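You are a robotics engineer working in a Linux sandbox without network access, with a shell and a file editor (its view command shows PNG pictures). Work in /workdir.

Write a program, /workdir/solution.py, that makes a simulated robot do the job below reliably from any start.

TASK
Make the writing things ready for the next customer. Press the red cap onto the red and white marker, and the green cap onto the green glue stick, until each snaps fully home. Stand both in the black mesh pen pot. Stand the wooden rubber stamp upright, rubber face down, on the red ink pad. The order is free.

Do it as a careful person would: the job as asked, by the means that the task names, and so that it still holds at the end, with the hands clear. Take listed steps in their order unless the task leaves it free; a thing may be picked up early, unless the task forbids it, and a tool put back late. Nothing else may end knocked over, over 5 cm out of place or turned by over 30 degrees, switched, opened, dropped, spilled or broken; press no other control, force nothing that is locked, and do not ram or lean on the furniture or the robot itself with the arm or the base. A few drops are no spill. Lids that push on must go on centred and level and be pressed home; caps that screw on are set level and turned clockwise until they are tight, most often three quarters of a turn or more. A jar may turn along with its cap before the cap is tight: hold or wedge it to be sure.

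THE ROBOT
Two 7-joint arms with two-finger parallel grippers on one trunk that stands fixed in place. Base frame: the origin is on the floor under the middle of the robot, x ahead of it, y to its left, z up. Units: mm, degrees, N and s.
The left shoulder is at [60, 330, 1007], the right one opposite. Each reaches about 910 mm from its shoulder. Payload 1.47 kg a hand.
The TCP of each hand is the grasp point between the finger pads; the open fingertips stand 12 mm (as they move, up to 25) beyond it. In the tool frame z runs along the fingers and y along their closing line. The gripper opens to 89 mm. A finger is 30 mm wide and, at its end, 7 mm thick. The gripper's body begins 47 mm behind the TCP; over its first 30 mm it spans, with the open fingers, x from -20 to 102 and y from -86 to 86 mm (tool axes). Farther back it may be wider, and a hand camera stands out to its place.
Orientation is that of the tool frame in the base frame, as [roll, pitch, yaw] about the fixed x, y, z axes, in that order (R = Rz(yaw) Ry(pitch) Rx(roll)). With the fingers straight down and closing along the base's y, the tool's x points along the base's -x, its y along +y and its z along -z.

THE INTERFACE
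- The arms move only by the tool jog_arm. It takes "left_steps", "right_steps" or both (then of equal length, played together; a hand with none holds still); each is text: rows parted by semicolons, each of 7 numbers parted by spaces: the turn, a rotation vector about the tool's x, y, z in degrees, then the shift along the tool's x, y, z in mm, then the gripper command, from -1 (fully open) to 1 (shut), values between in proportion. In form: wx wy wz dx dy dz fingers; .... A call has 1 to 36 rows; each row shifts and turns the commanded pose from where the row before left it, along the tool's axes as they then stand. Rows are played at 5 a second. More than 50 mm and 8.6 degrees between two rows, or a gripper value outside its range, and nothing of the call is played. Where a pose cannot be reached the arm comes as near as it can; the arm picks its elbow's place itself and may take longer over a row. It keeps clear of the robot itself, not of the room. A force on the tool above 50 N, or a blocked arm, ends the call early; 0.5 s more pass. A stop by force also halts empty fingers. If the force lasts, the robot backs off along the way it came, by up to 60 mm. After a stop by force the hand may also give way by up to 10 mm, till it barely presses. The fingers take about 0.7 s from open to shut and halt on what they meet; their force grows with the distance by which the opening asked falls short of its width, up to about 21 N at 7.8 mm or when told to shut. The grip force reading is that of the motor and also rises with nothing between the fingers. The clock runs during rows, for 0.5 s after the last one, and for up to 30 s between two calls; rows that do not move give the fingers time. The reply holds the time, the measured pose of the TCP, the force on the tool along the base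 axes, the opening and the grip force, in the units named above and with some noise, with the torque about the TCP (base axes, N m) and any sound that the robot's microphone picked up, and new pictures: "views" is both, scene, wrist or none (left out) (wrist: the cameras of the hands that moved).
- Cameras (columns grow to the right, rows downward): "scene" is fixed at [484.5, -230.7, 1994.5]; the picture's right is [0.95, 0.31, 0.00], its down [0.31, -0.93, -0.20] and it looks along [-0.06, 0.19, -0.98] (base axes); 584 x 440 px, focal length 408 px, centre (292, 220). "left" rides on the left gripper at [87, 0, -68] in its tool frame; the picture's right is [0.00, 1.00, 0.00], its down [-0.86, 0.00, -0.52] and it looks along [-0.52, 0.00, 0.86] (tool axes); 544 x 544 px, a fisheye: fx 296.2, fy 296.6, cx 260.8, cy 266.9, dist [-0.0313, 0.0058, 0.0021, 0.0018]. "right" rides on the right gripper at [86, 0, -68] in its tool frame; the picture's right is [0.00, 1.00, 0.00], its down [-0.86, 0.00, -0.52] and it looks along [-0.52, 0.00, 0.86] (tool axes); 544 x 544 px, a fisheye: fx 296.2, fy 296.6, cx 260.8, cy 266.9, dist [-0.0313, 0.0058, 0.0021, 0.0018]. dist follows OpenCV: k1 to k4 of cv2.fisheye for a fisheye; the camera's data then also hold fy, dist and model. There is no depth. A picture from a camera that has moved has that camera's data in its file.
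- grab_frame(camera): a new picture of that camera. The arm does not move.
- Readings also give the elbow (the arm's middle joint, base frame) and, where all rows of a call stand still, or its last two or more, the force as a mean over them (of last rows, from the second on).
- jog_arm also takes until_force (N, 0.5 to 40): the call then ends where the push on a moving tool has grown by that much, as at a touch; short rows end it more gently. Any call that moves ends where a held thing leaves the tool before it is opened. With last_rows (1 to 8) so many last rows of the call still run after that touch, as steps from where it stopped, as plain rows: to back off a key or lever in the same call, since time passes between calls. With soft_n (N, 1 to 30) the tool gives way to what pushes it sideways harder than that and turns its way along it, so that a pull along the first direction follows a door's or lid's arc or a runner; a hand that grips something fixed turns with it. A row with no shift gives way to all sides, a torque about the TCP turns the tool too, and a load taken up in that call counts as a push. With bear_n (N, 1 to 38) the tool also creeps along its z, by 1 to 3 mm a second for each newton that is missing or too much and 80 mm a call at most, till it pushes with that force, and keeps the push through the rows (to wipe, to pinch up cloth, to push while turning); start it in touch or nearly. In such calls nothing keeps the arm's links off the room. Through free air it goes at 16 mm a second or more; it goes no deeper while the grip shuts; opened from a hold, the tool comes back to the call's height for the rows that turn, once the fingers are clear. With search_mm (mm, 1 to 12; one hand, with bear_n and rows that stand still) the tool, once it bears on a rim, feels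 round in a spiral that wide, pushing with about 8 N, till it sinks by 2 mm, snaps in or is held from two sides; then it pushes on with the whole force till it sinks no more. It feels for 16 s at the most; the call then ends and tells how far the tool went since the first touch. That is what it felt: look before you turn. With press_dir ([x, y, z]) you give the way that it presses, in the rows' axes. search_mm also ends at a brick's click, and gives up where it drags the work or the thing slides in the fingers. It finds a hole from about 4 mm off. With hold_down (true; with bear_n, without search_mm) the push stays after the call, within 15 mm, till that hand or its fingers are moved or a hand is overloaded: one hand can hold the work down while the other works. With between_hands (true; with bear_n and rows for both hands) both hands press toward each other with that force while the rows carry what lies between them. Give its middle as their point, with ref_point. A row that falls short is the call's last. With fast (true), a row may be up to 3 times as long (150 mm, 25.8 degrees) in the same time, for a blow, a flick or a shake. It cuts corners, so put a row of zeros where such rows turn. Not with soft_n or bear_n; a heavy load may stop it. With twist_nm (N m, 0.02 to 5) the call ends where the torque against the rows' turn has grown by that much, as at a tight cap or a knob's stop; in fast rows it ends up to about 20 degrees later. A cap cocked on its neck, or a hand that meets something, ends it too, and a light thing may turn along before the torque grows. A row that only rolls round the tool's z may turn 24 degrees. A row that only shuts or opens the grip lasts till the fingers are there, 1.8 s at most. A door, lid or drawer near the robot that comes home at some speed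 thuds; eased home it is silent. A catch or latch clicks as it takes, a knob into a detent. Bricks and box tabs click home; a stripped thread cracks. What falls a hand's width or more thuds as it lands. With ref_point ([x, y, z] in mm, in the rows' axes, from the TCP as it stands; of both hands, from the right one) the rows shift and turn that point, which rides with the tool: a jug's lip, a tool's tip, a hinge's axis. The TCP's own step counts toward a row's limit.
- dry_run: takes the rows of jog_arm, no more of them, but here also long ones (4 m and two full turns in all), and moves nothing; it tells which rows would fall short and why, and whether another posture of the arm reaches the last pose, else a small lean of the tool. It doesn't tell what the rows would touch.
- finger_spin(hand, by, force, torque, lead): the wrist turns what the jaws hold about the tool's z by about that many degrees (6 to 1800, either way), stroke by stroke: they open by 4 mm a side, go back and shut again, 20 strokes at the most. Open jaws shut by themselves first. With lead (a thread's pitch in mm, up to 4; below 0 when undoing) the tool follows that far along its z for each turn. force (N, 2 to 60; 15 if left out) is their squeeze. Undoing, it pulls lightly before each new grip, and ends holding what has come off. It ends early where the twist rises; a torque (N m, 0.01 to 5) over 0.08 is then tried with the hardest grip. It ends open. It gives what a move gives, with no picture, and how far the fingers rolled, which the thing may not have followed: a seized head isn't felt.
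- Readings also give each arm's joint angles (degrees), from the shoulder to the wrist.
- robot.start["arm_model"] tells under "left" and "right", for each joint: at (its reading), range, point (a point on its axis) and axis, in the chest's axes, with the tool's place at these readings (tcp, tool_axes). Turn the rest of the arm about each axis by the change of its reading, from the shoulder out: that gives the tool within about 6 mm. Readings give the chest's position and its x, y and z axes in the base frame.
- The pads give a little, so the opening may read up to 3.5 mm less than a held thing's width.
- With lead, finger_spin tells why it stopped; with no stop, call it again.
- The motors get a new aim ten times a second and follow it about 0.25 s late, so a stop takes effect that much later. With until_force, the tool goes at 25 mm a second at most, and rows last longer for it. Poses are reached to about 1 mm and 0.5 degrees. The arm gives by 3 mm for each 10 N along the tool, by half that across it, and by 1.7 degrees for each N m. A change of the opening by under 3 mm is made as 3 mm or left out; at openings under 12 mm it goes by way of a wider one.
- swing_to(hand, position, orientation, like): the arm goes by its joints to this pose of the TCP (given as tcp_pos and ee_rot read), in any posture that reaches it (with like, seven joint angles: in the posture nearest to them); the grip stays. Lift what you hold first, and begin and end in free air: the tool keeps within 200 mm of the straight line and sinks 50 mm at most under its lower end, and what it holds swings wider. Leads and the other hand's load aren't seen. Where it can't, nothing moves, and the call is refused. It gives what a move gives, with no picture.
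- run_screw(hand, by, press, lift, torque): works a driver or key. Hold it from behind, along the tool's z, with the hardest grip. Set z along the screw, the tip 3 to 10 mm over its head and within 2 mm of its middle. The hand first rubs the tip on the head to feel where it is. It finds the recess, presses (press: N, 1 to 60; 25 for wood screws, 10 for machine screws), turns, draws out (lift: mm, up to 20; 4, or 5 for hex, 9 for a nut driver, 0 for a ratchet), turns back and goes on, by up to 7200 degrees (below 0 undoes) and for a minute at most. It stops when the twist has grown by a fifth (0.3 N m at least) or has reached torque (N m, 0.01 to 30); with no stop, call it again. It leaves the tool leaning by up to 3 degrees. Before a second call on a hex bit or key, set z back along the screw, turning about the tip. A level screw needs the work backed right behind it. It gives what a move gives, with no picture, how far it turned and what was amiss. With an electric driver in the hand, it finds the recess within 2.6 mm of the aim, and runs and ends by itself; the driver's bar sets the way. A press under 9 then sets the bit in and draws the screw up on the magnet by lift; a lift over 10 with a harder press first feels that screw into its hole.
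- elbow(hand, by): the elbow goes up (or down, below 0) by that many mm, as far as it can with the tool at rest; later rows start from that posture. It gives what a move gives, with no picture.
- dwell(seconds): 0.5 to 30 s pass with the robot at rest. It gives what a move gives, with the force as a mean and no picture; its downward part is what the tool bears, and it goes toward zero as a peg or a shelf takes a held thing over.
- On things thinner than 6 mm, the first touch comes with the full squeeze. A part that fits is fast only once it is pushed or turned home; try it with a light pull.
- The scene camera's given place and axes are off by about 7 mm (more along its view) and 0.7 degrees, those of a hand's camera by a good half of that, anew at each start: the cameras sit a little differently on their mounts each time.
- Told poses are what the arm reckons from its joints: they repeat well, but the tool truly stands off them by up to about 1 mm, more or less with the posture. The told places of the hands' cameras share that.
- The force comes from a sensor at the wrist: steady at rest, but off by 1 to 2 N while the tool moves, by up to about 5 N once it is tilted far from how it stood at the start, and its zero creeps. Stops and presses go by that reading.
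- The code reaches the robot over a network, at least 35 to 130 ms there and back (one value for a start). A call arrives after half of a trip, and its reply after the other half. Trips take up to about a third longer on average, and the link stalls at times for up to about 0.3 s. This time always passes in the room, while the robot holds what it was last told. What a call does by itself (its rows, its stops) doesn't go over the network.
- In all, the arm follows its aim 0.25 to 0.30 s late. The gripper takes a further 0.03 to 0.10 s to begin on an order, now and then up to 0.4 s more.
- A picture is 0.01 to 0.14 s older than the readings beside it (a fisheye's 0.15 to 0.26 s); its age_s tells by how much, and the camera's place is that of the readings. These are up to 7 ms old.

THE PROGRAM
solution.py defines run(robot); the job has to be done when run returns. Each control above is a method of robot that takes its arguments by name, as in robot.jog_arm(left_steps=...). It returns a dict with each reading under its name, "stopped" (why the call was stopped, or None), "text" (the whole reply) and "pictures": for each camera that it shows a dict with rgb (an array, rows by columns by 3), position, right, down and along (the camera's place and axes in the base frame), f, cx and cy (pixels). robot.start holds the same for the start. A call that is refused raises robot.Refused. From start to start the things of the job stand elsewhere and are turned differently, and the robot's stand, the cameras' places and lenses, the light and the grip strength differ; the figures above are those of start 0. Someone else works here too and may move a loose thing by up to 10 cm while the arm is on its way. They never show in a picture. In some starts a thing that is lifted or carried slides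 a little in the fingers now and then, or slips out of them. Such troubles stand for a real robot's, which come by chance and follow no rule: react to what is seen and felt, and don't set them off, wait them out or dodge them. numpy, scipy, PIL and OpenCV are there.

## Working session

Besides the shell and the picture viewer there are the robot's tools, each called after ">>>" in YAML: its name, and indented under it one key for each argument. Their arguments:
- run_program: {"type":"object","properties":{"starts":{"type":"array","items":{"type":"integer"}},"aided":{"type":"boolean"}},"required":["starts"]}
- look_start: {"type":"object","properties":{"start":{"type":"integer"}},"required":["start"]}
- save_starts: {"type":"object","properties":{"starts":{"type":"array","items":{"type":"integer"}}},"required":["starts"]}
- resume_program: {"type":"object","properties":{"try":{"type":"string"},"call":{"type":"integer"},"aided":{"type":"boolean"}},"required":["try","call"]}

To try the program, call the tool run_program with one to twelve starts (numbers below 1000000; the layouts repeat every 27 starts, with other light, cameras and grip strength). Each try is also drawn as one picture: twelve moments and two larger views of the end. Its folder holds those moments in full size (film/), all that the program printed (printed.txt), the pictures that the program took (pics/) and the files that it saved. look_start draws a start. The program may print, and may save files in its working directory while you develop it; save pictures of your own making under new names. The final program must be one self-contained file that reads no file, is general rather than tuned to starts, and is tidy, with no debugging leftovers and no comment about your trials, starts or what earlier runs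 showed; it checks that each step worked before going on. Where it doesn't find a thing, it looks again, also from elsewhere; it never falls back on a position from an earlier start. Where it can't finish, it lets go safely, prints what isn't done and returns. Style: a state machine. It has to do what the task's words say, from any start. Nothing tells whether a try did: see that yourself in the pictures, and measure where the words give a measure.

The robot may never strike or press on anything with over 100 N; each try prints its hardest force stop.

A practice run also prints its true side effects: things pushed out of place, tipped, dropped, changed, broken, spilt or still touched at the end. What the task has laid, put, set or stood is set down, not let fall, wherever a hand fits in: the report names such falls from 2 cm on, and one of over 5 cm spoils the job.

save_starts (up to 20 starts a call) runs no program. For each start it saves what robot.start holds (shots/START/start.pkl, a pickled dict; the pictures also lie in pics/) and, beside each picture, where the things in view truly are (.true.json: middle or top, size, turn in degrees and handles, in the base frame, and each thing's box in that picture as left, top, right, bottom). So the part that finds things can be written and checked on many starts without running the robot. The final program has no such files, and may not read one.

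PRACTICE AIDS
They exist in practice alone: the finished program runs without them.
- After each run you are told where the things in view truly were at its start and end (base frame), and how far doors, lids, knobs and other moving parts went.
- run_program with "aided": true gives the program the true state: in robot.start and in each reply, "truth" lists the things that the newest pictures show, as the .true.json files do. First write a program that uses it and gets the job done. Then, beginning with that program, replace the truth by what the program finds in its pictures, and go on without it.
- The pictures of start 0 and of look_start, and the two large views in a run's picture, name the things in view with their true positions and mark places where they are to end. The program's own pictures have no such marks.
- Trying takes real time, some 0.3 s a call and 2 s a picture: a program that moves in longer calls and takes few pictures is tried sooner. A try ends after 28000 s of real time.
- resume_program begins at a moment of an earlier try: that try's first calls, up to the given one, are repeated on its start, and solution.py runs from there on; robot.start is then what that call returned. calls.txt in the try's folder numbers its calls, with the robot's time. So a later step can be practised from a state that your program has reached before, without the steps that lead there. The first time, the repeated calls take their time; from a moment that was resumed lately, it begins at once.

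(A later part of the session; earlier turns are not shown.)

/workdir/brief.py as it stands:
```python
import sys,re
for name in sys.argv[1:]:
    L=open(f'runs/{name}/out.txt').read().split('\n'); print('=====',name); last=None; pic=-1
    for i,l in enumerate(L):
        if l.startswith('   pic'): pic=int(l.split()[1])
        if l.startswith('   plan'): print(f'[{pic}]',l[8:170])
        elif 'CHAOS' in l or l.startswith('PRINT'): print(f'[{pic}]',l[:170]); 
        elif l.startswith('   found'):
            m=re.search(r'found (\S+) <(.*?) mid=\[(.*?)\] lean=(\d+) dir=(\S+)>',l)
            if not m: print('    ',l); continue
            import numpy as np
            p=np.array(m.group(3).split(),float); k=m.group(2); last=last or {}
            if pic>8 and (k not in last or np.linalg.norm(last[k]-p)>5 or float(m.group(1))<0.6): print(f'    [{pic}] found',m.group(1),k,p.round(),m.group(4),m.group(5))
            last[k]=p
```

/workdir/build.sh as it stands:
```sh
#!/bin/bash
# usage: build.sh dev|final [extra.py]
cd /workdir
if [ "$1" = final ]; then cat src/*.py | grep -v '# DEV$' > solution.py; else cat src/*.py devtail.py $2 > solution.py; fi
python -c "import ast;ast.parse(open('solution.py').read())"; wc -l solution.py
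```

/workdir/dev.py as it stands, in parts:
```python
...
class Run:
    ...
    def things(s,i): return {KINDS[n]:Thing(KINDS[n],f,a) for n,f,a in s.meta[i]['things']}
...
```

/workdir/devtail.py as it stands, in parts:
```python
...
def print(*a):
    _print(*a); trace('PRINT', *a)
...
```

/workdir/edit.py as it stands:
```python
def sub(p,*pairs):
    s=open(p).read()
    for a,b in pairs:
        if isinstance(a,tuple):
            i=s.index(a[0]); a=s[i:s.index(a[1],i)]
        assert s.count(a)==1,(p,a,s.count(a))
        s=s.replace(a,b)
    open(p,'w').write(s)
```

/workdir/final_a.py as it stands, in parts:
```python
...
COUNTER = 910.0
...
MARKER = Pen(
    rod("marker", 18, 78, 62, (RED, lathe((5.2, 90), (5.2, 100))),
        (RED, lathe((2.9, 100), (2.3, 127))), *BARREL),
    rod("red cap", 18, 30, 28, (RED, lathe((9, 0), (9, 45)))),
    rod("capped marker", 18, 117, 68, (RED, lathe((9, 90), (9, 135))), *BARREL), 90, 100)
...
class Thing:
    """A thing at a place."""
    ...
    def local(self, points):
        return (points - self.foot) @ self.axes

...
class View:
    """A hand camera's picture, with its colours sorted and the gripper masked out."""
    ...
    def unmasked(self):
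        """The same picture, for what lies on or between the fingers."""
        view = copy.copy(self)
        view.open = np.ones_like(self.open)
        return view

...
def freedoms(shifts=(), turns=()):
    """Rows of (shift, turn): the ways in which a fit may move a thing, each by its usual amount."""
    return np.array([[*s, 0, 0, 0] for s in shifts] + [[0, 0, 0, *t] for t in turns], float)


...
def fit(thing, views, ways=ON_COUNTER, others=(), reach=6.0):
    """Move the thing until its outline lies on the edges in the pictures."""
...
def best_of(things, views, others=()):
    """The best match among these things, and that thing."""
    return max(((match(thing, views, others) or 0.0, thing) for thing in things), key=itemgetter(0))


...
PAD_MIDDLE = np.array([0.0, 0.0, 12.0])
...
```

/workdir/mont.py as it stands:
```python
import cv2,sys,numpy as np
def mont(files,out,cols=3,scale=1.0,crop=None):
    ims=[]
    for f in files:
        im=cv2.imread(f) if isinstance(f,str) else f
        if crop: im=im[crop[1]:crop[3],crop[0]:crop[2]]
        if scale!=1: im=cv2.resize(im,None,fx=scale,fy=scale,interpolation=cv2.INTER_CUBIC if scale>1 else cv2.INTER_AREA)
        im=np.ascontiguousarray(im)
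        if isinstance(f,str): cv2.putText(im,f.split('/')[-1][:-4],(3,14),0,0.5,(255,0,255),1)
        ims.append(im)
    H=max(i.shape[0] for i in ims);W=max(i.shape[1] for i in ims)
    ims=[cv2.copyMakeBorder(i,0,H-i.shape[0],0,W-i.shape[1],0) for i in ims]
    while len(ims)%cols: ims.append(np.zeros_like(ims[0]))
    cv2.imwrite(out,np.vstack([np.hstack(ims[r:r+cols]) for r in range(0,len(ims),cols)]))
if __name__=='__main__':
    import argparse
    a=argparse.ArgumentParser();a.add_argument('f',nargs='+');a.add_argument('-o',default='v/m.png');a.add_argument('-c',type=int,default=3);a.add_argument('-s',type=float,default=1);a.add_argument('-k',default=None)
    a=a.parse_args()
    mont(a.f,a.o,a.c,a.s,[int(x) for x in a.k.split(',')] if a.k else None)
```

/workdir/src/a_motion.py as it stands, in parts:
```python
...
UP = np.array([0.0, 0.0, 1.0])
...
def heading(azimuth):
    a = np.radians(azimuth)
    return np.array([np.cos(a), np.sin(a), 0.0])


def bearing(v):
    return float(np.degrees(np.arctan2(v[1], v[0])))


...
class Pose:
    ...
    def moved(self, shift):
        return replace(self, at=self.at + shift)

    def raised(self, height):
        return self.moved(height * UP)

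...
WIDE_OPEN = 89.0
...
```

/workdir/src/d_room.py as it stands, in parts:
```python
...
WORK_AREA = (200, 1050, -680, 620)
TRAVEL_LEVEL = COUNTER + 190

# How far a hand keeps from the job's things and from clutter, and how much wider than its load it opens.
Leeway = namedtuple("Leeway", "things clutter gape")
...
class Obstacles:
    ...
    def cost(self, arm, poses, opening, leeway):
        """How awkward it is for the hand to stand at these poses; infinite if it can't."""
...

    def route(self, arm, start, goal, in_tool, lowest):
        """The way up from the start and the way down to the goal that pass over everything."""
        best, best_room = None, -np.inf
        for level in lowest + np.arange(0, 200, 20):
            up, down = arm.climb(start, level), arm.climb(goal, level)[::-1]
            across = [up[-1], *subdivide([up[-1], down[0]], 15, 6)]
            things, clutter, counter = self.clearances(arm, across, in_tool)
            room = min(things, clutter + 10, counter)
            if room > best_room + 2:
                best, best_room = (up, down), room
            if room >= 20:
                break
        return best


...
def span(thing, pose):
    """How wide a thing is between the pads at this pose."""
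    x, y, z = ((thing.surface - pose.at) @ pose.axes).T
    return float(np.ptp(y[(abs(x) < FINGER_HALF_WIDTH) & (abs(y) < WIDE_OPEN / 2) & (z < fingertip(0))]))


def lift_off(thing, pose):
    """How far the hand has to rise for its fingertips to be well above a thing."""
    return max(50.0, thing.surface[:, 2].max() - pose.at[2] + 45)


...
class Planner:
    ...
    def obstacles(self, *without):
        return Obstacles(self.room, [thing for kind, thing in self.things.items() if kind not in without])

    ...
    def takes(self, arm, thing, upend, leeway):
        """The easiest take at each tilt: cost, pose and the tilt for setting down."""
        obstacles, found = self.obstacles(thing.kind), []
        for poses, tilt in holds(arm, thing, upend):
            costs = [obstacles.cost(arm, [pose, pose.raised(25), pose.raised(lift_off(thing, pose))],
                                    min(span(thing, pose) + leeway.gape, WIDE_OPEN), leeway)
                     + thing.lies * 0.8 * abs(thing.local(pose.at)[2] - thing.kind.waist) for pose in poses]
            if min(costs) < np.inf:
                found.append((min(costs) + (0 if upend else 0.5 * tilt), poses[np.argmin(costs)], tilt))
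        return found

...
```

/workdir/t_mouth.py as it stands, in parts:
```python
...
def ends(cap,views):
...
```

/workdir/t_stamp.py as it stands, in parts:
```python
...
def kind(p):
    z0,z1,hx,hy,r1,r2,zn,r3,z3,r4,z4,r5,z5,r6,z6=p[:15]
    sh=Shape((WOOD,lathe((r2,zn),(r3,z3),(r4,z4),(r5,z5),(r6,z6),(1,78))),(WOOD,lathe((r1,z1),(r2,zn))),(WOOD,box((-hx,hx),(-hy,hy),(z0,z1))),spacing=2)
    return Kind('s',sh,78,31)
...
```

View /workdir/runs/036_start92/pics/386_right.png

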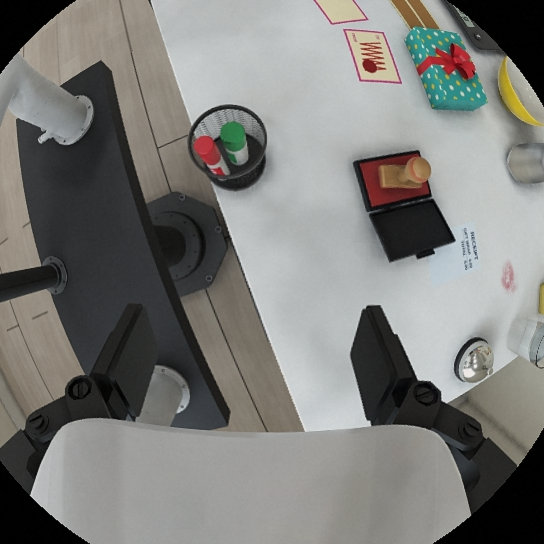

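```bash
cd /workdir; cat > t_95.py <<'EOF'
from dev import *
st=pickle.load(open('shots/14/start.pkl','rb'))
def view(name,opening):
    f='runs/036_start95/pics/'+name; side=name.split('_')[1]
    def load(f):
        p=json.load(open(f+'.json')); p['rgb']=cv2.imread(f+'.png')[:,:,::-1].copy(); return p
    p=load(f); p0=st['pictures'][side]
    R0=Rotation.from_euler('xyz',st[side+'_ee_rot'],degrees=True).as_matrix(); A0=np.array([p0[k] for k in ('right','down','along')])
    A=np.array([p[k] for k in ('right','down','along')]); R=A.T@(A0@R0)
    at=np.array(p['position'])-R@(R0.T@(np.array(p0['position'])-st[side+'_tcp_pos']))
    return View(p,(at,R),opening,np.zeros(3))
free=freedoms([(8,0,0),(0,8,0),(0,0,8)])
for name in ('202_left','259_right','337_right','341_right'):
    v=view(name,17.6).unmasked(); at,R=v.tool
    cap=Thing(MARKER.cap,at+R@PAD_MIDDLE-30*UP,np.eye(3))
    s,seen=best_of([fit(cap.moved(dx*heading(bearing(R[:,0]))+dz*UP),[v],free) for dx in (-8,0,8) for dz in (0,-8)],[v])
    print(name,'tilt %.0f'%np.degrees(np.arctan2(R[2,0],-R[2,2])),'score %.2f'%s,'offset in tool axes',((seen.foot-cap.foot)@R).round(1))
EOF
python3 t_95.py
```

```text
202_left tilt -0 score 0.96 offset in tool axes [-1.3 -1.4 -4.3]
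259_right tilt -0 score 0.80 offset in tool axes [1.2 3.7 1. ]
337_right tilt 12 score 0.78 offset in tool axes [5.  3.7 1.1]
341_right tilt 12 score 0.91 offset in tool axes [4.9 3.7 1.2]
```

```bash
cd /workdir; rm -rf src_036; cp -r src src_036; python3 - <<'EOF'
from edit import sub
sub('src/d_room.py',
('''TRAVEL_LEVEL = COUNTER + 190
''','''TRAVEL_LEVEL = COUNTER + 190
EYE = np.array([87.0, 0.0, -68.0])  # a hand's camera in its tool frame
'''),
('''    def route(self, arm, start, goal, in_tool, lowest):''','''    def hide(self, thing, pose):
        """Whether another thing stands between this one and the camera of a hand at this pose."""
        line = np.linspace(pose.at + pose.axes @ EYE, thing.middle, 40)
        return self.things.query(line)[0].min() < 10

    def route(self, arm, start, goal, in_tool, lowest):'''),
(('''            costs = [obstacles.cost(arm, [pose, pose.raised(25), pose.raised(lift_off''','''            if min(costs) < np.inf:'''),
'''            costs = []
            for pose in poses:
                hover, opening = pose.raised(lift_off(thing, pose)), min(span(thing, pose) + leeway.gape, WIDE_OPEN)
                costs.append(obstacles.cost(arm, [pose, pose.raised(25), hover], opening, leeway)
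                             + 25 * obstacles.hide(thing, hover)
                             + thing.lies * 0.8 * abs(thing.local(pose.at)[2] - thing.kind.waist))
'''))
EOF
sed -n '/def takes/,/return found/p' src/d_room.py; ./build.sh dev; awk '$1>=176 && $1<=190' runs/036_start95/calls.txt | tr '\n' ';'
```

```text
    def takes(self, arm, thing, upend, leeway):
        """The easiest take at each tilt: cost, pose and the tilt for setting down."""
        obstacles, found = self.obstacles(thing.kind), []
        for poses, tilt in holds(arm, thing, upend):
            costs = []
            for pose in poses:
                hover, opening = pose.raised(lift_off(thing, pose)), min(span(thing, pose) + leeway.gape, WIDE_OPEN)
                costs.append(obstacles.cost(arm, [pose, pose.raised(25), hover], opening, leeway)
                             + 25 * obstacles.hide(thing, hover)
                             + thing.lies * 0.8 * abs(thing.local(pose.at)[2] - thing.kind.waist))
            if min(costs) < np.inf:
                found.append((min(costs) + (0 if upend else 0.5 * tilt), poses[np.argmin(costs)], tilt))
        return found
1778 solution.py
176 311.5 s jog_arm;177 313.1 s jog_arm;178 317.5 s jog_arm;179 319.8 s jog_arm;180 320.9 s dwell;181 321.0 s grab_frame;182 324.1 s jog_arm;183 325.2 s dwell;184 325.3 s grab_frame;185 328.0 s jog_arm;186 329.1 s dwell;187 329.2 s grab_frame;188 332.5 s jog_arm;189 333.6 s dwell;190 333.7 s grab_frame;
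```

```bash
cd /workdir; awk '$1>=164 && $1<=177' runs/036_start95/calls.txt | tr '\n' ';'
```

```text
164 293.3 s dwell;165 293.4 s grab_frame;166 295.0 s jog_arm;167 296.0 s jog_arm;168 297.0 s jog_arm;169 299.7 s jog_arm;170 301.3 s jog_arm;171 302.4 s dwell;172 302.5 s grab_frame;173 304.6 s jog_arm;174 309.4 s jog_arm;175 310.6 s jog_arm;176 311.5 s jog_arm;177 313.1 s jog_arm;
```

>>> resume_program:
  try: "036_start95"
  call: 177

```text
start 95: the program ran to its end; ended at 690 s after 189 calls; force stops 0; side effects: none; picture: runs/037_start95/film.png
truly, at the start (base frame, mm): marker middle [387.0, 150.0, 919.0], turned -90.0 degrees; pen pot middle [410.0, -72.0, 959.0], turned 66.0 degrees; glue stick middle [519.0, -334.0, 954.0], turned -28.0 degrees; rubber stamp middle [720.0, -168.0, 949.0], turned 37.0 degrees; ink pad middle [600.0, -21.0, 917.0], turned 26.0 degrees; ink pad lid middle [569.0, 44.0, 936.0], turned to 150.0 degrees (shut 0.0, open 150.0); glue stick cap middle [380.0, -200.0, 925.0], turned -90.0 degrees; marker cap middle [370.0, 250.0, 932.0], turned -90.0 degrees; scribbled gift card middle [595.0, 180.0, 910.0], turned -102.0 degrees
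truly, at the end (base frame, mm): marker middle [431.0, -84.0, 977.0], turned -30.0 degrees; pen pot middle [410.0, -72.0, 959.0], turned 66.0 degrees; glue stick middle [418.0, -67.0, 958.0], turned 9.0 degrees; rubber stamp middle [600.0, -19.0, 963.0], turned 24.0 degrees; ink pad middle [600.0, -21.0, 917.0], turned 26.0 degrees; box lid middle [625.0, 460.0, 1005.0], turned -86.0 degrees; bell plunger middle [610.0, -360.0, 966.0], slid to -0.0 (shut 0.0, open 4.0); gift box middle [625.0, 460.0, 958.0], turned -86.0 degrees; desk bell middle [610.0, -360.0, 933.0], turned -90.0 degrees; gift card middle [590.0, 310.0, 910.0], turned -88.0 degrees; marker cap middle [431.0, -84.0, 1027.0], turned -78.0 degrees; glue stick cap middle [418.0, -67.0, 996.0], turned -161.0 degrees
truly, parts that move: ink pad lid turns from 0 (shut) to 150 (open) degrees: 150 at the start, 150 to 150 on the way, 150 at the end; bell plunger slides from 0 (shut) to 4 (open) mm: -0 at the start, -0 to -0 on the way, -0 at the end; candy scale tare button slides from 0 (shut) to 2 (open) mm: -0 at the start, -0 to -0 on the way, -0 at the end; toy car front wheels turns from 0 (shut) to 360 (open) degrees: -0 at the start, -0 to -0 on the way, -0 at the end; spray bottle trigger turns from 0 (shut) to 20 (open) degrees: -0 at the start, -0 to -0 on the way, -0 at the end; top right unit drawer slides from 0 (shut) to 475 (open) mm: 0 at the start, 0 to 0 on the way, 0 at the end; second right unit drawer slides from 0 (shut) to 475 (open) mm: 0 at the start, 0 to 0 on the way, 0 at the end
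Not done: the green cap is not pressed home; the glue stick does not stand in the pot.
```

```bash
cd /workdir; python3 brief.py 037_start95 | cut -c1-190; grep -E 'refit|touch|pressed' runs/037_start95/out.txt | cut -c1-120; ./build.sh final; cp solution.py final_b.py; md5sum solution.py; awk 'length>120{print FNR}' solution.py; grep -n 'trace(\|DEV\|open(' solution.py
```

```text
===== 037_start95
[7] cost=43 right red cap->marker upend=False leeway=8 w=18 take=([381.5 178.1 951.7] az=-48 tilt=12) put=([ 390.8  133.4 1053.2] az=54 tilt=12) 1
[11] cost=-4 left capped marker->pen pot upend=False leeway=8 w=18 take=([ 389.8  136.7 1038.7] az=-30 tilt=12) put=([ 427.6  -80.4 1042.7] az=-33 tilt=12) 1
    [24] found 0.88 capped marker [431. -83. 982.] 0 -7
    [24] found 0.44 green cap [ 910. -367.  922.] 90 78
    [24] found 0.30 glue stick [ 843. -344.  922.] 90 -89
    [32] found 0.41 green cap [ 901. -367.  922.] 90 -9
    [32] found 0.26 glue stick [674. 149. 922.] 90 87
    [40] found 0.43 green cap [ 900. -370.  922.] 90 171
    [40] found 0.38 glue stick [ 835. -339.  922.] 90 -79
[40] PRINT Not done: the green cap is not pressed home; the glue stick does not stand in the pot.
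   refit red cap 0.99 [-1.7 -0.6  0. ]
   refit marker 0.99 [-0.4 -0.1  0. ]
   touch False 0.00 [-0.5  0.2  0.8]
   pressed snap 0.00 [-0.9 -0.3 28.3] [ -2.5  -2.2 -22.5] [ 0.3  0.1 -1.7]
   refit capped marker 0.99 [0.7 0.7 0. ]
   refit pen pot 0.93 [ 0.9 -1.2  0. ]
   touch True -0.20 [0.3 0.3 0.4]
   refit capped marker 0.99 [ 0.5 -0.3  0. ]
PRINT Not done: the green cap is not pressed home; the glue stick does not stand in the pot.
1735 solution.py
33076d978e50b2cb6b5d05a1bd38eb64  solution.py
283:        cosine = np.clip((np.trace(axes.T @ pose.axes) - 1) / 2, -1, 1)
```

>>> run_program:
  starts: [96,97,98,99,100,101,102,103,104,105,106,107]

```text
start 96: the program ran to its end; ended at 443 s after 256 calls; force stops 0; side effects: none; picture: runs/038_start96/film.png
truly, at the start (base frame, mm): marker middle [437.0, 100.0, 919.0], turned -90.0 degrees; pen pot middle [546.0, 12.0, 959.0], turned -47.0 degrees; glue stick middle [452.0, -343.0, 954.0], turned 144.0 degrees; rubber stamp middle [688.0, -28.0, 949.0], turned 178.0 degrees; ink pad middle [656.0, -117.0, 917.0], turned 166.0 degrees; marker cap middle [420.0, 200.0, 932.0], turned -90.0 degrees; glue stick cap middle [430.0, -250.0, 925.0], turned -90.0 degrees
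truly, at the end (base frame, mm): marker middle [528.0, 3.0, 977.0], turned 80.0 degrees; pen pot middle [546.0, 12.0, 959.0], turned -47.0 degrees; glue stick middle [554.0, 17.0, 958.0], turned -179.0 degrees; rubber stamp middle [657.0, -116.0, 963.0], turned 171.0 degrees; ink pad middle [656.0, -117.0, 917.0], turned 166.0 degrees; box lid middle [675.0, 410.0, 1005.0], turned -86.0 degrees; bell plunger middle [660.0, -410.0, 966.0], slid to -0.0 (shut 0.0, open 4.0); gift box middle [675.0, 410.0, 958.0], turned -86.0 degrees; desk bell middle [660.0, -410.0, 933.0], turned -90.0 degrees; gift card middle [640.0, 260.0, 910.0], turned -88.0 degrees
truly, parts that move: bell plunger slides from 0 (shut) to 4 (open) mm: -0 at the start, -0 to -0 on the way, -0 at the end; toy car front wheels turns from 0 (shut) to 360 (open) degrees: -0 at the start, -0 to -0 on the way, -0 at the end; candy scale tare button slides from 0 (shut) to 2 (open) mm: -0 at the start, -0 to -0 on the way, -0 at the end; ink pad lid turns from 0 (shut) to 150 (open) degrees: 150 at the start, 150 to 150 on the way, 150 at the end; top right unit drawer slides from 0 (shut) to 475 (open) mm: 0 at the start, 0 to 0 on the way, 0 at the end
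The writing things are ready.

start 97: the program ran to its end; ended at 436 s after 251 calls; force stops 0; side effects: none; picture: runs/038_start97/film.png
truly, at the start (base frame, mm): marker middle [437.0, 100.0, 919.0], turned -90.0 degrees; pen pot middle [402.0, -85.0, 959.0], turned -33.0 degrees; glue stick middle [456.0, -399.0, 954.0], turned 150.0 degrees; rubber stamp middle [665.0, -64.0, 949.0], turned 84.0 degrees; ink pad middle [548.0, -181.0, 917.0], turned 88.0 degrees; marker cap middle [420.0, 200.0, 932.0], turned -90.0 degrees; ink pad lid middle [476.0, -179.0, 936.0], turned to 150.0 degrees (shut 0.0, open 150.0); glue stick cap middle [430.0, -250.0, 925.0], turned -90.0 degrees; scribbled gift card middle [645.0, 130.0, 910.0], turned -102.0 degrees; gift card middle [640.0, 260.0, 910.0], turned -88.0 degrees
truly, at the end (base frame, mm): marker middle [384.0, -95.0, 977.0], turned -156.0 degrees; pen pot middle [402.0, -85.0, 959.0], turned -33.0 degrees; glue stick middle [410.0, -80.0, 958.0], turned -165.0 degrees; rubber stamp middle [550.0, -181.0, 963.0], turned 77.0 degrees; ink pad middle [548.0, -181.0, 917.0], turned 88.0 degrees; box lid middle [675.0, 410.0, 1005.0], turned -86.0 degrees; bell plunger middle [660.0, -410.0, 966.0], slid to -0.0 (shut 0.0, open 4.0); marker cap middle [384.0, -95.0, 1027.0], turned 166.0 degrees; gift box middle [675.0, 410.0, 958.0], turned -86.0 degrees; ink pad lid middle [476.0, -179.0, 936.0], turned to 150.0 degrees (shut 0.0, open 150.0); desk bell middle [660.0, -410.0, 933.0], turned -90.0 degrees; glue stick cap middle [410.0, -80.0, 996.0], turned -25.0 degrees; gift card middle [640.0, 260.0, 910.0], turned -88.0 degrees
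truly, parts that move: ink pad lid turns from 0 (shut) to 150 (open) degrees: 150 at the start, 150 to 150 on the way, 150 at the end; bell plunger slides from 0 (shut) to 4 (open) mm: -0 at the start, -0 to -0 on the way, -0 at the end; toy car front wheels turns from 0 (shut) to 360 (open) degrees: -0 at the start, -0 to -0 on the way, -0 at the end; candy scale tare button slides from 0 (shut) to 2 (open) mm: -0 at the start, -0 to -0 on the way, -0 at the end
The writing things are ready.

start 98: the program ran to its end; ended at 405 s after 246 calls; force stops 0; side effects: none; picture: runs/038_start98/film.png
truly, at the start (base frame, mm): marker middle [437.0, 150.0, 919.0], turned -90.0 degrees; pen pot middle [524.0, 49.0, 959.0], turned -17.0 degrees; glue stick middle [351.0, -88.0, 954.0], turned 179.0 degrees; rubber stamp middle [630.0, -264.0, 949.0], turned -92.0 degrees; ink pad middle [531.0, -138.0, 917.0], turned -86.0 degrees; glue stick cap middle [430.0, -200.0, 925.0], turned -90.0 degrees; marker cap middle [420.0, 250.0, 932.0], turned -90.0 degrees
truly, at the end (base frame, mm): marker middle [507.0, 60.0, 977.0], turned 68.0 degrees; pen pot middle [524.0, 49.0, 959.0], turned -17.0 degrees; glue stick middle [531.0, 45.0, 958.0], turned -157.0 degrees; rubber stamp middle [530.0, -138.0, 963.0], turned -77.0 degrees; ink pad middle [531.0, -138.0, 917.0], turned -86.0 degrees; box lid middle [675.0, 460.0, 1005.0], turned -86.0 degrees; bell plunger middle [660.0, -360.0, 966.0], slid to -0.0 (shut 0.0, open 4.0); gift box middle [675.0, 460.0, 958.0], turned -86.0 degrees; desk bell middle [660.0, -360.0, 933.0], turned -90.0 degrees; gift card middle [640.0, 310.0, 910.0], turned -88.0 degrees; marker cap middle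 [507.0, 60.0, 1027.0], turned 162.0 degrees
truly, parts that move: bell plunger slides from 0 (shut) to 4 (open) mm: -0 at the start, -0 to -0 on the way, -0 at the end; candy scale tare button slides from 0 (shut) to 2 (open) mm: -0 at the start, -0 to -0 on the way, -0 at the end; toy car front wheels turns from 0 (shut) to 360 (open) degrees: -0 at the start, -0 to -0 on the way, -0 at the end; ink pad lid turns from 0 (shut) to 150 (open) degrees: 150 at the start, 150 to 150 on the way, 150 at the end; top right unit drawer slides from 0 (shut) to 475 (open) mm: 0 at the start, 0 to 0 on the way, 0 at the end; second right unit drawer slides from 0 (shut) to 475 (open) mm: 0 at the start, 0 to 0 on the way, 0 at the end
The writing things are ready.

start 99: the program ran to its end; ended at 423 s after 250 calls; force stops 0; side effects: none; picture: runs/038_start99/film.png
truly, at the start (base frame, mm): marker middle [437.0, 200.0, 919.0], turned -90.0 degrees; pen pot middle [400.0, -6.0, 959.0], turned -154.0 degrees; glue stick middle [552.0, -246.0, 954.0], turned -70.0 degrees; rubber stamp middle [883.0, -168.0, 949.0], turned -39.0 degrees; ink pad middle [765.0, -17.0, 917.0], turned -103.0 degrees; glue stick cap middle [430.0, -150.0, 925.0], turned -90.0 degrees; marker cap middle [420.0, 300.0, 932.0], turned -90.0 degrees
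truly, at the end (base frame, mm): marker middle [389.0, -25.0, 977.0], turned 21.0 degrees; pen pot middle [400.0, -6.0, 959.0], turned -154.0 degrees; glue stick middle [403.0, 2.0, 958.0], turned -21.0 degrees; rubber stamp middle [763.0, -18.0, 963.0], turned -71.0 degrees; ink pad middle [765.0, -17.0, 917.0], turned -103.0 degrees; box lid middle [675.0, 510.0, 1005.0], turned -86.0 degrees; bell plunger middle [660.0, -310.0, 966.0], slid to -0.0 (shut 0.0, open 4.0); gift box middle [675.0, 510.0, 958.0], turned -86.0 degrees; gift card middle [640.0, 360.0, 910.0], turned -88.0 degrees; desk bell middle [660.0, -310.0, 933.0], turned -90.0 degrees
truly, parts that move: bell plunger slides from 0 (shut) to 4 (open) mm: -0 at the start, -0 to -0 on the way, -0 at the end; candy scale tare button slides from 0 (shut) to 2 (open) mm: -0 at the start, -0 to -0 on the way, -0 at the end; ink pad lid turns from 0 (shut) to 150 (open) degrees: 150 at the start, 150 to 150 on the way, 150 at the end; spray bottle trigger turns from 0 (shut) to 20 (open) degrees: -0 at the start, -0 to -0 on the way, -0 at the end; top right unit drawer slides from 0 (shut) to 475 (open) mm: 0 at the start, 0 to 0 on the way, 0 at the end
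The writing things are ready.

start 100: the program ran to its end; ended at 440 s after 253 calls; force stops 0; side effects: none; picture: runs/038_start100/film.png
truly, at the start (base frame, mm): marker middle [487.0, 150.0, 919.0], turned -90.0 degrees; pen pot middle [579.0, 34.0, 959.0], turned 68.0 degrees; glue stick middle [419.0, -107.0, 954.0], turned 0.0 degrees; rubber stamp middle [806.0, -286.0, 949.0], turned 179.0 degrees; ink pad middle [782.0, -24.0, 917.0], turned -92.0 degrees; marker cap middle [470.0, 250.0, 932.0], turned -90.0 degrees; glue stick cap middle [480.0, -200.0, 925.0], turned -90.0 degrees
truly, at the end (base frame, mm): marker middle [562.0, 44.0, 977.0], turned 99.0 degrees; pen pot middle [579.0, 34.0, 959.0], turned 68.0 degrees; glue stick middle [587.0, 31.0, 958.0], turned 20.0 degrees; rubber stamp middle [781.0, -24.0, 963.0], turned -102.0 degrees; ink pad middle [782.0, -24.0, 917.0], turned -92.0 degrees; box lid middle [725.0, 460.0, 1005.0], turned -86.0 degrees; bell plunger middle [710.0, -360.0, 966.0], slid to -0.0 (shut 0.0, open 4.0); gift box middle [725.0, 460.0, 958.0], turned -86.0 degrees
truly, parts that move: bell plunger slides from 0 (shut) to 4 (open) mm: -0 at the start, -0 to -0 on the way, -0 at the end; candy scale tare button slides from 0 (shut) to 2 (open) mm: -0 at the start, -0 to -0 on the way, -0 at the end; toy car front wheels turns from 0 (shut) to 360 (open) degrees: -0 at the start, -0 to -0 on the way, -0 at the end; ink pad lid turns from 0 (shut) to 150 (open) degrees: 150 at the start, 150 to 150 on the way, 150 at the end; top right unit drawer slides from 0 (shut) to 475 (open) mm: 0 at the start, 0 to 0 on the way, 0 at the end; spray bottle trigger turns from 0 (shut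) to 20 (open) degrees: -0 at the start, -0 to -0 on the way, -0 at the end
The writing things are ready.

start 101: the program ran to its end; ended at 453 s after 274 calls; force stops 0; side effects: none; picture: runs/038_start101/film.png
truly, at the start (base frame, mm): marker middle [437.0, 150.0, 919.0], turned -90.0 degrees; pen pot middle [406.0, 62.0, 959.0], turned -146.0 degrees; glue stick middle [519.0, 58.0, 954.0], turned 35.0 degrees; rubber stamp middle [789.0, -244.0, 949.0], turned -42.0 degrees; ink pad middle [672.0, -70.0, 917.0], turned 7.0 degrees; glue stick cap middle [430.0, -200.0, 925.0], turned -90.0 degrees; marker cap middle [420.0, 250.0, 932.0], turned -90.0 degrees; receipt card middle [655.0, -160.0, 910.0], turned -94.0 degrees; scribbled gift card middle [645.0, 180.0, 910.0], turned -102.0 degrees; ink pad lid middle [663.0, 2.0, 936.0], turned to 150.0 degrees (shut 0.0, open 150.0)
truly, at the end (base frame, mm): marker middle [388.0, 51.0, 977.0], turned -48.0 degrees; pen pot middle [406.0, 62.0, 959.0], turned -146.0 degrees; glue stick middle [413.0, 67.0, 958.0], turned 28.0 degrees; rubber stamp middle [672.0, -69.0, 963.0], turned 5.0 degrees; ink pad middle [672.0, -70.0, 917.0], turned 7.0 degrees; box lid middle [675.0, 460.0, 1005.0], turned -86.0 degrees; bell plunger middle [660.0, -360.0, 966.0], slid to -0.0 (shut 0.0, open 4.0); gift box middle [675.0, 460.0, 958.0], turned -86.0 degrees; desk bell middle [660.0, -360.0, 933.0], turned -90.0 degrees; gift card middle [640.0, 310.0, 910.0], turned -88.0 degrees; marker cap middle [388.0, 51.0, 1027.0], turned -134.0 degrees; glue stick cap middle [413.0, 67.0, 996.0], turned -159.0 degrees
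truly, parts that move: ink pad lid turns from 0 (shut) to 150 (open) degrees: 150 at the start, 150 to 150 on the way, 150 at the end; bell plunger slides from 0 (shut) to 4 (open) mm: -0 at the start, -0 to -0 on the way, -0 at the end; candy scale tare button slides from 0 (shut) to 2 (open) mm: -0 at the start, -0 to -0 on the way, -0 at the end; toy car front wheels turns from 0 (shut) to 360 (open) degrees: -0 at the start, -0 to -0 on the way, -0 at the end
The writing things are ready.

start 102: the program ran to its end; ended at 432 s after 255 calls; force stops 0; side effects: none; picture: runs/038_start102/film.png
truly, at the start (base frame, mm): marker middle [437.0, 150.0, 919.0], turned -90.0 degrees; pen pot middle [388.0, -47.0, 959.0], turned -49.0 degrees; glue stick middle [495.0, -287.0, 954.0], turned 30.0 degrees; rubber stamp middle [678.0, -32.0, 949.0], turned 156.0 degrees; ink pad middle [616.0, 66.0, 917.0], turned 97.0 degrees; glue stick cap middle [430.0, -200.0, 925.0], turned -90.0 degrees; marker cap middle [420.0, 250.0, 932.0], turned -90.0 degrees
truly, at the end (base frame, mm): marker middle [377.0, -66.0, 977.0], turned -168.0 degrees; pen pot middle [388.0, -47.0, 959.0], turned -49.0 degrees; glue stick middle [392.0, -41.0, 958.0], turned 81.0 degrees; rubber stamp middle [617.0, 65.0, 963.0], turned 102.0 degrees; ink pad middle [616.0, 66.0, 917.0], turned 97.0 degrees; box lid middle [675.0, 460.0, 1005.0], turned -86.0 degrees; bell plunger middle [660.0, -360.0, 966.0], slid to -0.0 (shut 0.0, open 4.0); gift box middle [675.0, 460.0, 958.0], turned -86.0 degrees; desk bell middle [660.0, -360.0, 933.0], turned -90.0 degrees; marker cap middle [377.0, -66.0, 1027.0], turned -172.0 degrees; gift card middle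 [640.0, 310.0, 910.0], turned -88.0 degrees
truly, parts that move: bell plunger slides from 0 (shut) to 4 (open) mm: -0 at the start, -0 to -0 on the way, -0 at the end; ink pad lid turns from 0 (shut) to 150 (open) degrees: 150 at the start, 150 to 150 on the way, 150 at the end; candy scale tare button slides from 0 (shut) to 2 (open) mm: -0 at the start, -0 to -0 on the way, -0 at the end; toy car front wheels turns from 0 (shut) to 360 (open) degrees: -0 at the start, -0 to -0 on the way, -0 at the end; top right unit drawer slides from 0 (shut) to 475 (open) mm: 0 at the start, 0 to 0 on the way, 0 at the end
The writing things are ready.

start 103: the program ran to its end; ended at 424 s after 254 calls; force stops 0; side effects: none; picture: runs/038_start103/film.png
truly, at the start (base frame, mm): marker middle [487.0, 150.0, 919.0], turned -90.0 degrees; pen pot middle [579.0, 69.0, 959.0], turned 67.0 degrees; glue stick middle [578.0, -301.0, 954.0], turned -121.0 degrees; rubber stamp middle [614.0, -214.0, 949.0], turned -55.0 degrees; ink pad middle [689.0, -54.0, 917.0], turned 9.0 degrees; glue stick cap middle [480.0, -200.0, 925.0], turned -90.0 degrees; marker cap middle [470.0, 250.0, 932.0], turned -90.0 degrees
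truly, at the end (base frame, mm): marker middle [562.0, 56.0, 977.0], turned 71.0 degrees; pen pot middle [580.0, 69.0, 959.0], turned 66.0 degrees; glue stick middle [589.0, 75.0, 958.0], turned -88.0 degrees; rubber stamp middle [690.0, -54.0, 963.0], turned 2.0 degrees; ink pad middle [689.0, -54.0, 917.0], turned 9.0 degrees; box lid middle [725.0, 460.0, 1005.0], turned -86.0 degrees; bell plunger middle [710.0, -360.0, 966.0], slid to -0.0 (shut 0.0, open 4.0); gift box middle [725.0, 460.0, 958.0], turned -86.0 degrees
truly, parts that move: ink pad lid turns from 0 (shut) to 150 (open) degrees: 150 at the start, 150 to 150 on the way, 150 at the end; candy scale tare button slides from 0 (shut) to 2 (open) mm: -0 at the start, -0 to -0 on the way, -0 at the end; bell plunger slides from 0 (shut) to 4 (open) mm: -0 at the start, -0 to -0 on the way, -0 at the end; top right unit drawer slides from 0 (shut) to 475 (open) mm: 0 at the start, 0 to 0 on the way, 0 at the end; second right unit drawer slides from 0 (shut) to 475 (open) mm: 0 at the start, 0 to 0 on the way, 0 at the end
The writing things are ready.

start 104: the program ran to its end; ended at 955 s after 579 calls; force stops 0; side effects: none; picture: runs/038_start104/film.png
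truly, at the start (base frame, mm): marker middle [437.0, 150.0, 919.0], turned -90.0 degrees; pen pot middle [466.0, 48.0, 959.0], turned -99.0 degrees; glue stick middle [535.0, -271.0, 954.0], turned -180.0 degrees; rubber stamp middle [793.0, -259.0, 949.0], turned -110.0 degrees; ink pad middle [773.0, -133.0, 917.0], turned 73.0 degrees; marker cap middle [420.0, 250.0, 932.0], turned -90.0 degrees; glue stick cap middle [430.0, -200.0, 925.0], turned -90.0 degrees
truly, at the end (base frame, mm): marker middle [456.0, 27.0, 977.0], turned 152.0 degrees; pen pot middle [466.0, 48.0, 959.0], turned -99.0 degrees; glue stick middle [470.0, 54.0, 958.0], turned -129.0 degrees; rubber stamp middle [773.0, -134.0, 963.0], turned -101.0 degrees; ink pad middle [773.0, -133.0, 917.0], turned 73.0 degrees; box lid middle [675.0, 460.0, 1005.0], turned -86.0 degrees; bell plunger middle [660.0, -360.0, 966.0], slid to -0.0 (shut 0.0, open 4.0); gift box middle [675.0, 460.0, 958.0], turned -86.0 degrees; desk bell middle [660.0, -360.0, 933.0], turned -90.0 degrees; gift card middle [640.0, 310.0, 910.0], turned -88.0 degrees
truly, parts that move: bell plunger slides from 0 (shut) to 4 (open) mm: -0 at the start, -0 to -0 on the way, -0 at the end; candy scale tare button slides from 0 (shut) to 2 (open) mm: -0 at the start, -0 to -0 on the way, -0 at the end; toy car front wheels turns from 0 (shut) to 360 (open) degrees: -0 at the start, -0 to -0 on the way, -0 at the end; ink pad lid turns from 0 (shut) to 150 (open) degrees: 150 at the start, 150 to 150 on the way, 150 at the end; toy car rear wheels turns from 0 (shut) to 360 (open) degrees: -0 at the start, -0 to -0 on the way, -0 at the end; top right unit drawer slides from 0 (shut) to 475 (open) mm: 0 at the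 start, 0 to 0 on the way, 0 at the end
Starting over from a fresh look: the stamp did not come to rest as expected.
Starting over from a fresh look: the left arm stopped: stopped in row 6 (left hand): the held thing left the tool; the commanded pose is now the measured one.
Starting over from a fresh look: the right arm fell short.
Starting over from a fresh look: the right arm fell short.
The writing things are ready.

start 105: the program ran to its end; ended at 451 s after 274 calls; force stops 0; side effects: none; picture: runs/038_start105/film.png
truly, at the start (base frame, mm): marker middle [387.0, 100.0, 919.0], turned -90.0 degrees; pen pot middle [347.0, 22.0, 959.0], turned 121.0 degrees; glue stick middle [305.0, -79.0, 954.0], turned 89.0 degrees; rubber stamp middle [884.0, -211.0, 949.0], turned -5.0 degrees; ink pad middle [505.0, -157.0, 917.0], turned -131.0 degrees; marker cap middle [370.0, 200.0, 932.0], turned -90.0 degrees; glue stick cap middle [380.0, -250.0, 925.0], turned -90.0 degrees; ink pad lid middle [560.0, -204.0, 936.0], turned to 150.0 degrees (shut 0.0, open 150.0); scribbled gift card middle [595.0, 130.0, 910.0], turned -102.0 degrees; gift card middle [590.0, 260.0, 910.0], turned -88.0 degrees; receipt card middle [605.0, -210.0, 910.0], turned -94.0 degrees; bell plunger middle [610.0, -410.0, 966.0], slid to -0.0 (shut 0.0, open 4.0); box lid middle [625.0, 410.0, 1005.0], turned -86.0 degrees
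truly, at the end (base frame, mm): marker middle [330.0, 32.0, 978.0], turned -114.0 degrees; pen pot middle [347.0, 22.0, 959.0], turned 121.0 degrees; glue stick middle [355.0, 18.0, 958.0], turned 117.0 degrees; rubber stamp middle [506.0, -158.0, 963.0], turned 53.0 degrees; ink pad middle [505.0, -157.0, 917.0], turned -131.0 degrees; box lid middle [625.0, 410.0, 1005.0], turned -86.0 degrees; bell plunger middle [610.0, -410.0, 966.0], slid to -0.0 (shut 0.0, open 4.0); gift box middle [625.0, 410.0, 958.0], turned -86.0 degrees; desk bell middle [610.0, -410.0, 933.0], turned -90.0 degrees; ink pad lid middle [560.0, -204.0, 936.0], turned to 150.0 degrees (shut 0.0, open 150.0); gift card middle [590.0, 260.0, 910.0], turned -88.0 degrees
truly, parts that move: ink pad lid turns from 0 (shut) to 150 (open) degrees: 150 at the start, 150 to 150 on the way, 150 at the end; bell plunger slides from 0 (shut) to 4 (open) mm: -0 at the start, -0 to -0 on the way, -0 at the end; toy car front wheels turns from 0 (shut) to 360 (open) degrees: -0 at the start, -0 to -0 on the way, -0 at the end; candy scale tare button slides from 0 (shut) to 2 (open) mm: -0 at the start, -0 to -0 on the way, -0 at the end; spray bottle trigger turns from 0 (shut) to 20 (open) degrees: -0 at the start, -0 to -0 on the way, -0 at the end
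The writing things are ready.

start 106: the program ran to its end; ended at 511 s after 305 calls; force stops 0; side effects: none; picture: runs/038_start106/film.png
truly, at the start (base frame, mm): marker middle [387.0, 150.0, 919.0], turned -90.0 degrees; pen pot middle [354.0, -97.0, 959.0], turned -18.0 degrees; glue stick middle [394.0, -241.0, 954.0], turned 5.0 degrees; rubber stamp middle [621.0, 19.0, 949.0], turned -176.0 degrees; ink pad middle [523.0, -49.0, 917.0], turned -179.0 degrees; marker cap middle [370.0, 250.0, 932.0], turned -90.0 degrees; glue stick cap middle [380.0, -200.0, 925.0], turned -90.0 degrees; scribbled gift card middle [595.0, 180.0, 910.0], turned -102.0 degrees; ink pad lid middle [524.0, -121.0, 936.0], turned to 150.0 degrees (shut 0.0, open 150.0); gift card middle [590.0, 310.0, 910.0], turned -88.0 degrees; bell plunger middle [610.0, -360.0, 966.0], slid to -0.0 (shut 0.0, open 4.0); wrapped gift middle [715.0, 130.0, 940.0], turned -98.0 degrees
truly, at the end (base frame, mm): marker middle [344.0, -114.0, 977.0], turned 166.0 degrees; pen pot middle [354.0, -97.0, 959.0], turned -18.0 degrees; glue stick middle [358.0, -89.0, 958.0], turned 43.0 degrees; rubber stamp middle [524.0, -49.0, 963.0], turned 174.0 degrees; ink pad middle [523.0, -49.0, 917.0], turned -179.0 degrees; box lid middle [625.0, 460.0, 1005.0], turned -86.0 degrees; bell plunger middle [610.0, -360.0, 966.0], slid to -0.0 (shut 0.0, open 4.0); gift box middle [625.0, 460.0, 958.0], turned -86.0 degrees; marker cap middle [344.0, -114.0, 1027.0], turned 175.0 degrees; desk bell middle [610.0, -360.0, 933.0], turned -90.0 degrees; gift card middle [590.0, 310.0, 910.0], turned -88.0 degrees; glue stick cap middle [358.0, -89.0, 996.0], turned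 -93.0 degrees
truly, parts that move: ink pad lid turns from 0 (shut) to 150 (open) degrees: 150 at the start, 150 to 150 on the way, 150 at the end; bell plunger slides from 0 (shut) to 4 (open) mm: -0 at the start, -0 to -0 on the way, -0 at the end; candy scale tare button slides from 0 (shut) to 2 (open) mm: -0 at the start, -0 to -0 on the way, -0 at the end; toy car front wheels turns from 0 (shut) to 360 (open) degrees: -0 at the start, -0 to -0 on the way, -0 at the end; spray bottle trigger turns from 0 (shut) to 20 (open) degrees: -0 at the start, -0 to -0 on the way, -0 at the end
Starting over from a fresh look: the marker has shifted in the fingers.
The writing things are ready.

start 107: the program ran to its end; ended at 427 s after 248 calls; force stops 0; side effects: none; picture: runs/038_start107/film.png
truly, at the start (base frame, mm): marker middle [487.0, 150.0, 919.0], turned -90.0 degrees; pen pot middle [584.0, -202.0, 959.0], turned -137.0 degrees; glue stick middle [550.0, -47.0, 954.0], turned 57.0 degrees; rubber stamp middle [842.0, -254.0, 949.0], turned -66.0 degrees; ink pad middle [648.0, 74.0, 917.0], turned 175.0 degrees; marker cap middle [470.0, 250.0, 932.0], turned -90.0 degrees; glue stick cap middle [480.0, -200.0, 925.0], turned -90.0 degrees; ink pad lid middle [641.0, 2.0, 936.0], turned to 150.0 degrees (shut 0.0, open 150.0); scribbled gift card middle [695.0, 180.0, 910.0], turned -102.0 degrees
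truly, at the end (base frame, mm): marker middle [565.0, -212.0, 977.0], turned 86.0 degrees; pen pot middle [584.0, -202.0, 959.0], turned -137.0 degrees; glue stick middle [591.0, -198.0, 958.0], turned 56.0 degrees; rubber stamp middle [648.0, 75.0, 963.0], turned -7.0 degrees; ink pad middle [648.0, 74.0, 917.0], turned 175.0 degrees; marker cap middle [565.0, -212.0, 1027.0], turned 148.0 degrees; glue stick cap middle [591.0, -198.0, 996.0], turned 76.0 degrees; box lid middle [725.0, 460.0, 1005.0], turned -86.0 degrees; bell plunger middle [710.0, -360.0, 966.0], slid to -0.0 (shut 0.0, open 4.0); gift box middle [725.0, 460.0, 958.0], turned -86.0 degrees
truly, parts that move: ink pad lid turns from 0 (shut) to 150 (open) degrees: 150 at the start, 150 to 150 on the way, 150 at the end; bell plunger slides from 0 (shut) to 4 (open) mm: -0 at the start, -0 to -0 on the way, -0 at the end; candy scale tare button slides from 0 (shut) to 2 (open) mm: -0 at the start, -0 to -0 on the way, -0 at the end; top right unit drawer slides from 0 (shut) to 475 (open) mm: 0 at the start, 0 to 0 on the way, 0 at the end; second right unit drawer slides from 0 (shut) to 475 (open) mm: 0 at the start, 0 to 0 on the way, 0 at the end
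The writing things are ready.
```

```bash
cd /workdir; md5sum solution.py final_b.py runs/038_start104/solution.py; python3 - <<'EOF'
import cv2,numpy as np,glob,os
def tile(p,s):
    im=cv2.resize(cv2.imread(p),(s,s),interpolation=cv2.INTER_AREA); cv2.putText(im,p.split('/')[1][9:]+' '+os.path.basename(p)[:-4],(5,18),0,0.5,(0,255,255),2); return im
def sheet(T,n,out):
    T=T+[T[0]*0]*(-len(T)%n); cv2.imwrite(out,np.vstack([np.hstack(T[i:i+n]) for i in range(0,len(T),n)]))
sheet([tile(sorted(glob.glob(f'runs/038_start{n}/pics/*_right.png'))[-1],400) for n in range(96,108)],4,'v/ends.png')
F=[f for f in sorted(glob.glob('runs/038_start104/pics/*.png')) if '/000_' not in f]
print(len(F)); print(' '.join(f'{i}:{os.path.basename(f)[:-4]}' for i,f in enumerate(F)))
sheet([tile(f,200) for f in F[8:104]],10,'v/s104.png')
EOF
```

```text
33076d978e50b2cb6b5d05a1bd38eb64  solution.py
33076d978e50b2cb6b5d05a1bd38eb64  final_b.py
33076d978e50b2cb6b5d05a1bd38eb64  runs/038_start104/solution.py
105
0:009_left 1:013_left 2:017_left 3:020_left 4:027_right 5:031_right 6:034_right 7:038_right 8:048_right 9:051_right 10:059_right 11:064_right 12:075_right 13:087_right 14:105_left 15:109_left 16:112_left 17:116_left 18:121_right 19:125_right 20:128_right 21:131_right 22:140_right 23:143_right 24:151_right 25:156_right 26:165_right 27:170_right 28:173_right 29:181_right 30:186_right 31:216_right 32:219_right 33:227_right 34:232_right 35:240_right 36:248_left 37:251_left 38:259_left 39:263_left 40:273_left 41:278_left 42:281_left 43:288_left 44:298_left 45:301_left 46:304_left 47:308_left 48:313_right 49:316_right 50:319_right 51:322_right 52:330_left 53:333_left 54:341_left 55:347_left 56:355_left 57:370_right 58:373_right 59:380_right 60:394_left 61:397_left 62:400_left 63:404_left 64:409_right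 65:412_right 66:415_right 67:418_right 68:426_left 69:429_left 70:436_left 71:442_left 72:451_left 73:456_left 74:459_left 75:465_left 76:469_left 77:479_left 78:484_left 79:487_left 80:492_left 81:497_left 82:505_left 83:510_left 84:513_left 85:520_left 86:525_left 87:533_left 88:538_left 89:541_left 90:548_left 91:552_left 92:577_left 93:580_left 94:588_left 95:592_left 96:599_left 97:605_left 98:609_left 99:612_left 100:615_left 101:620_right 102:623_right 103:626_right 104:629_right
```

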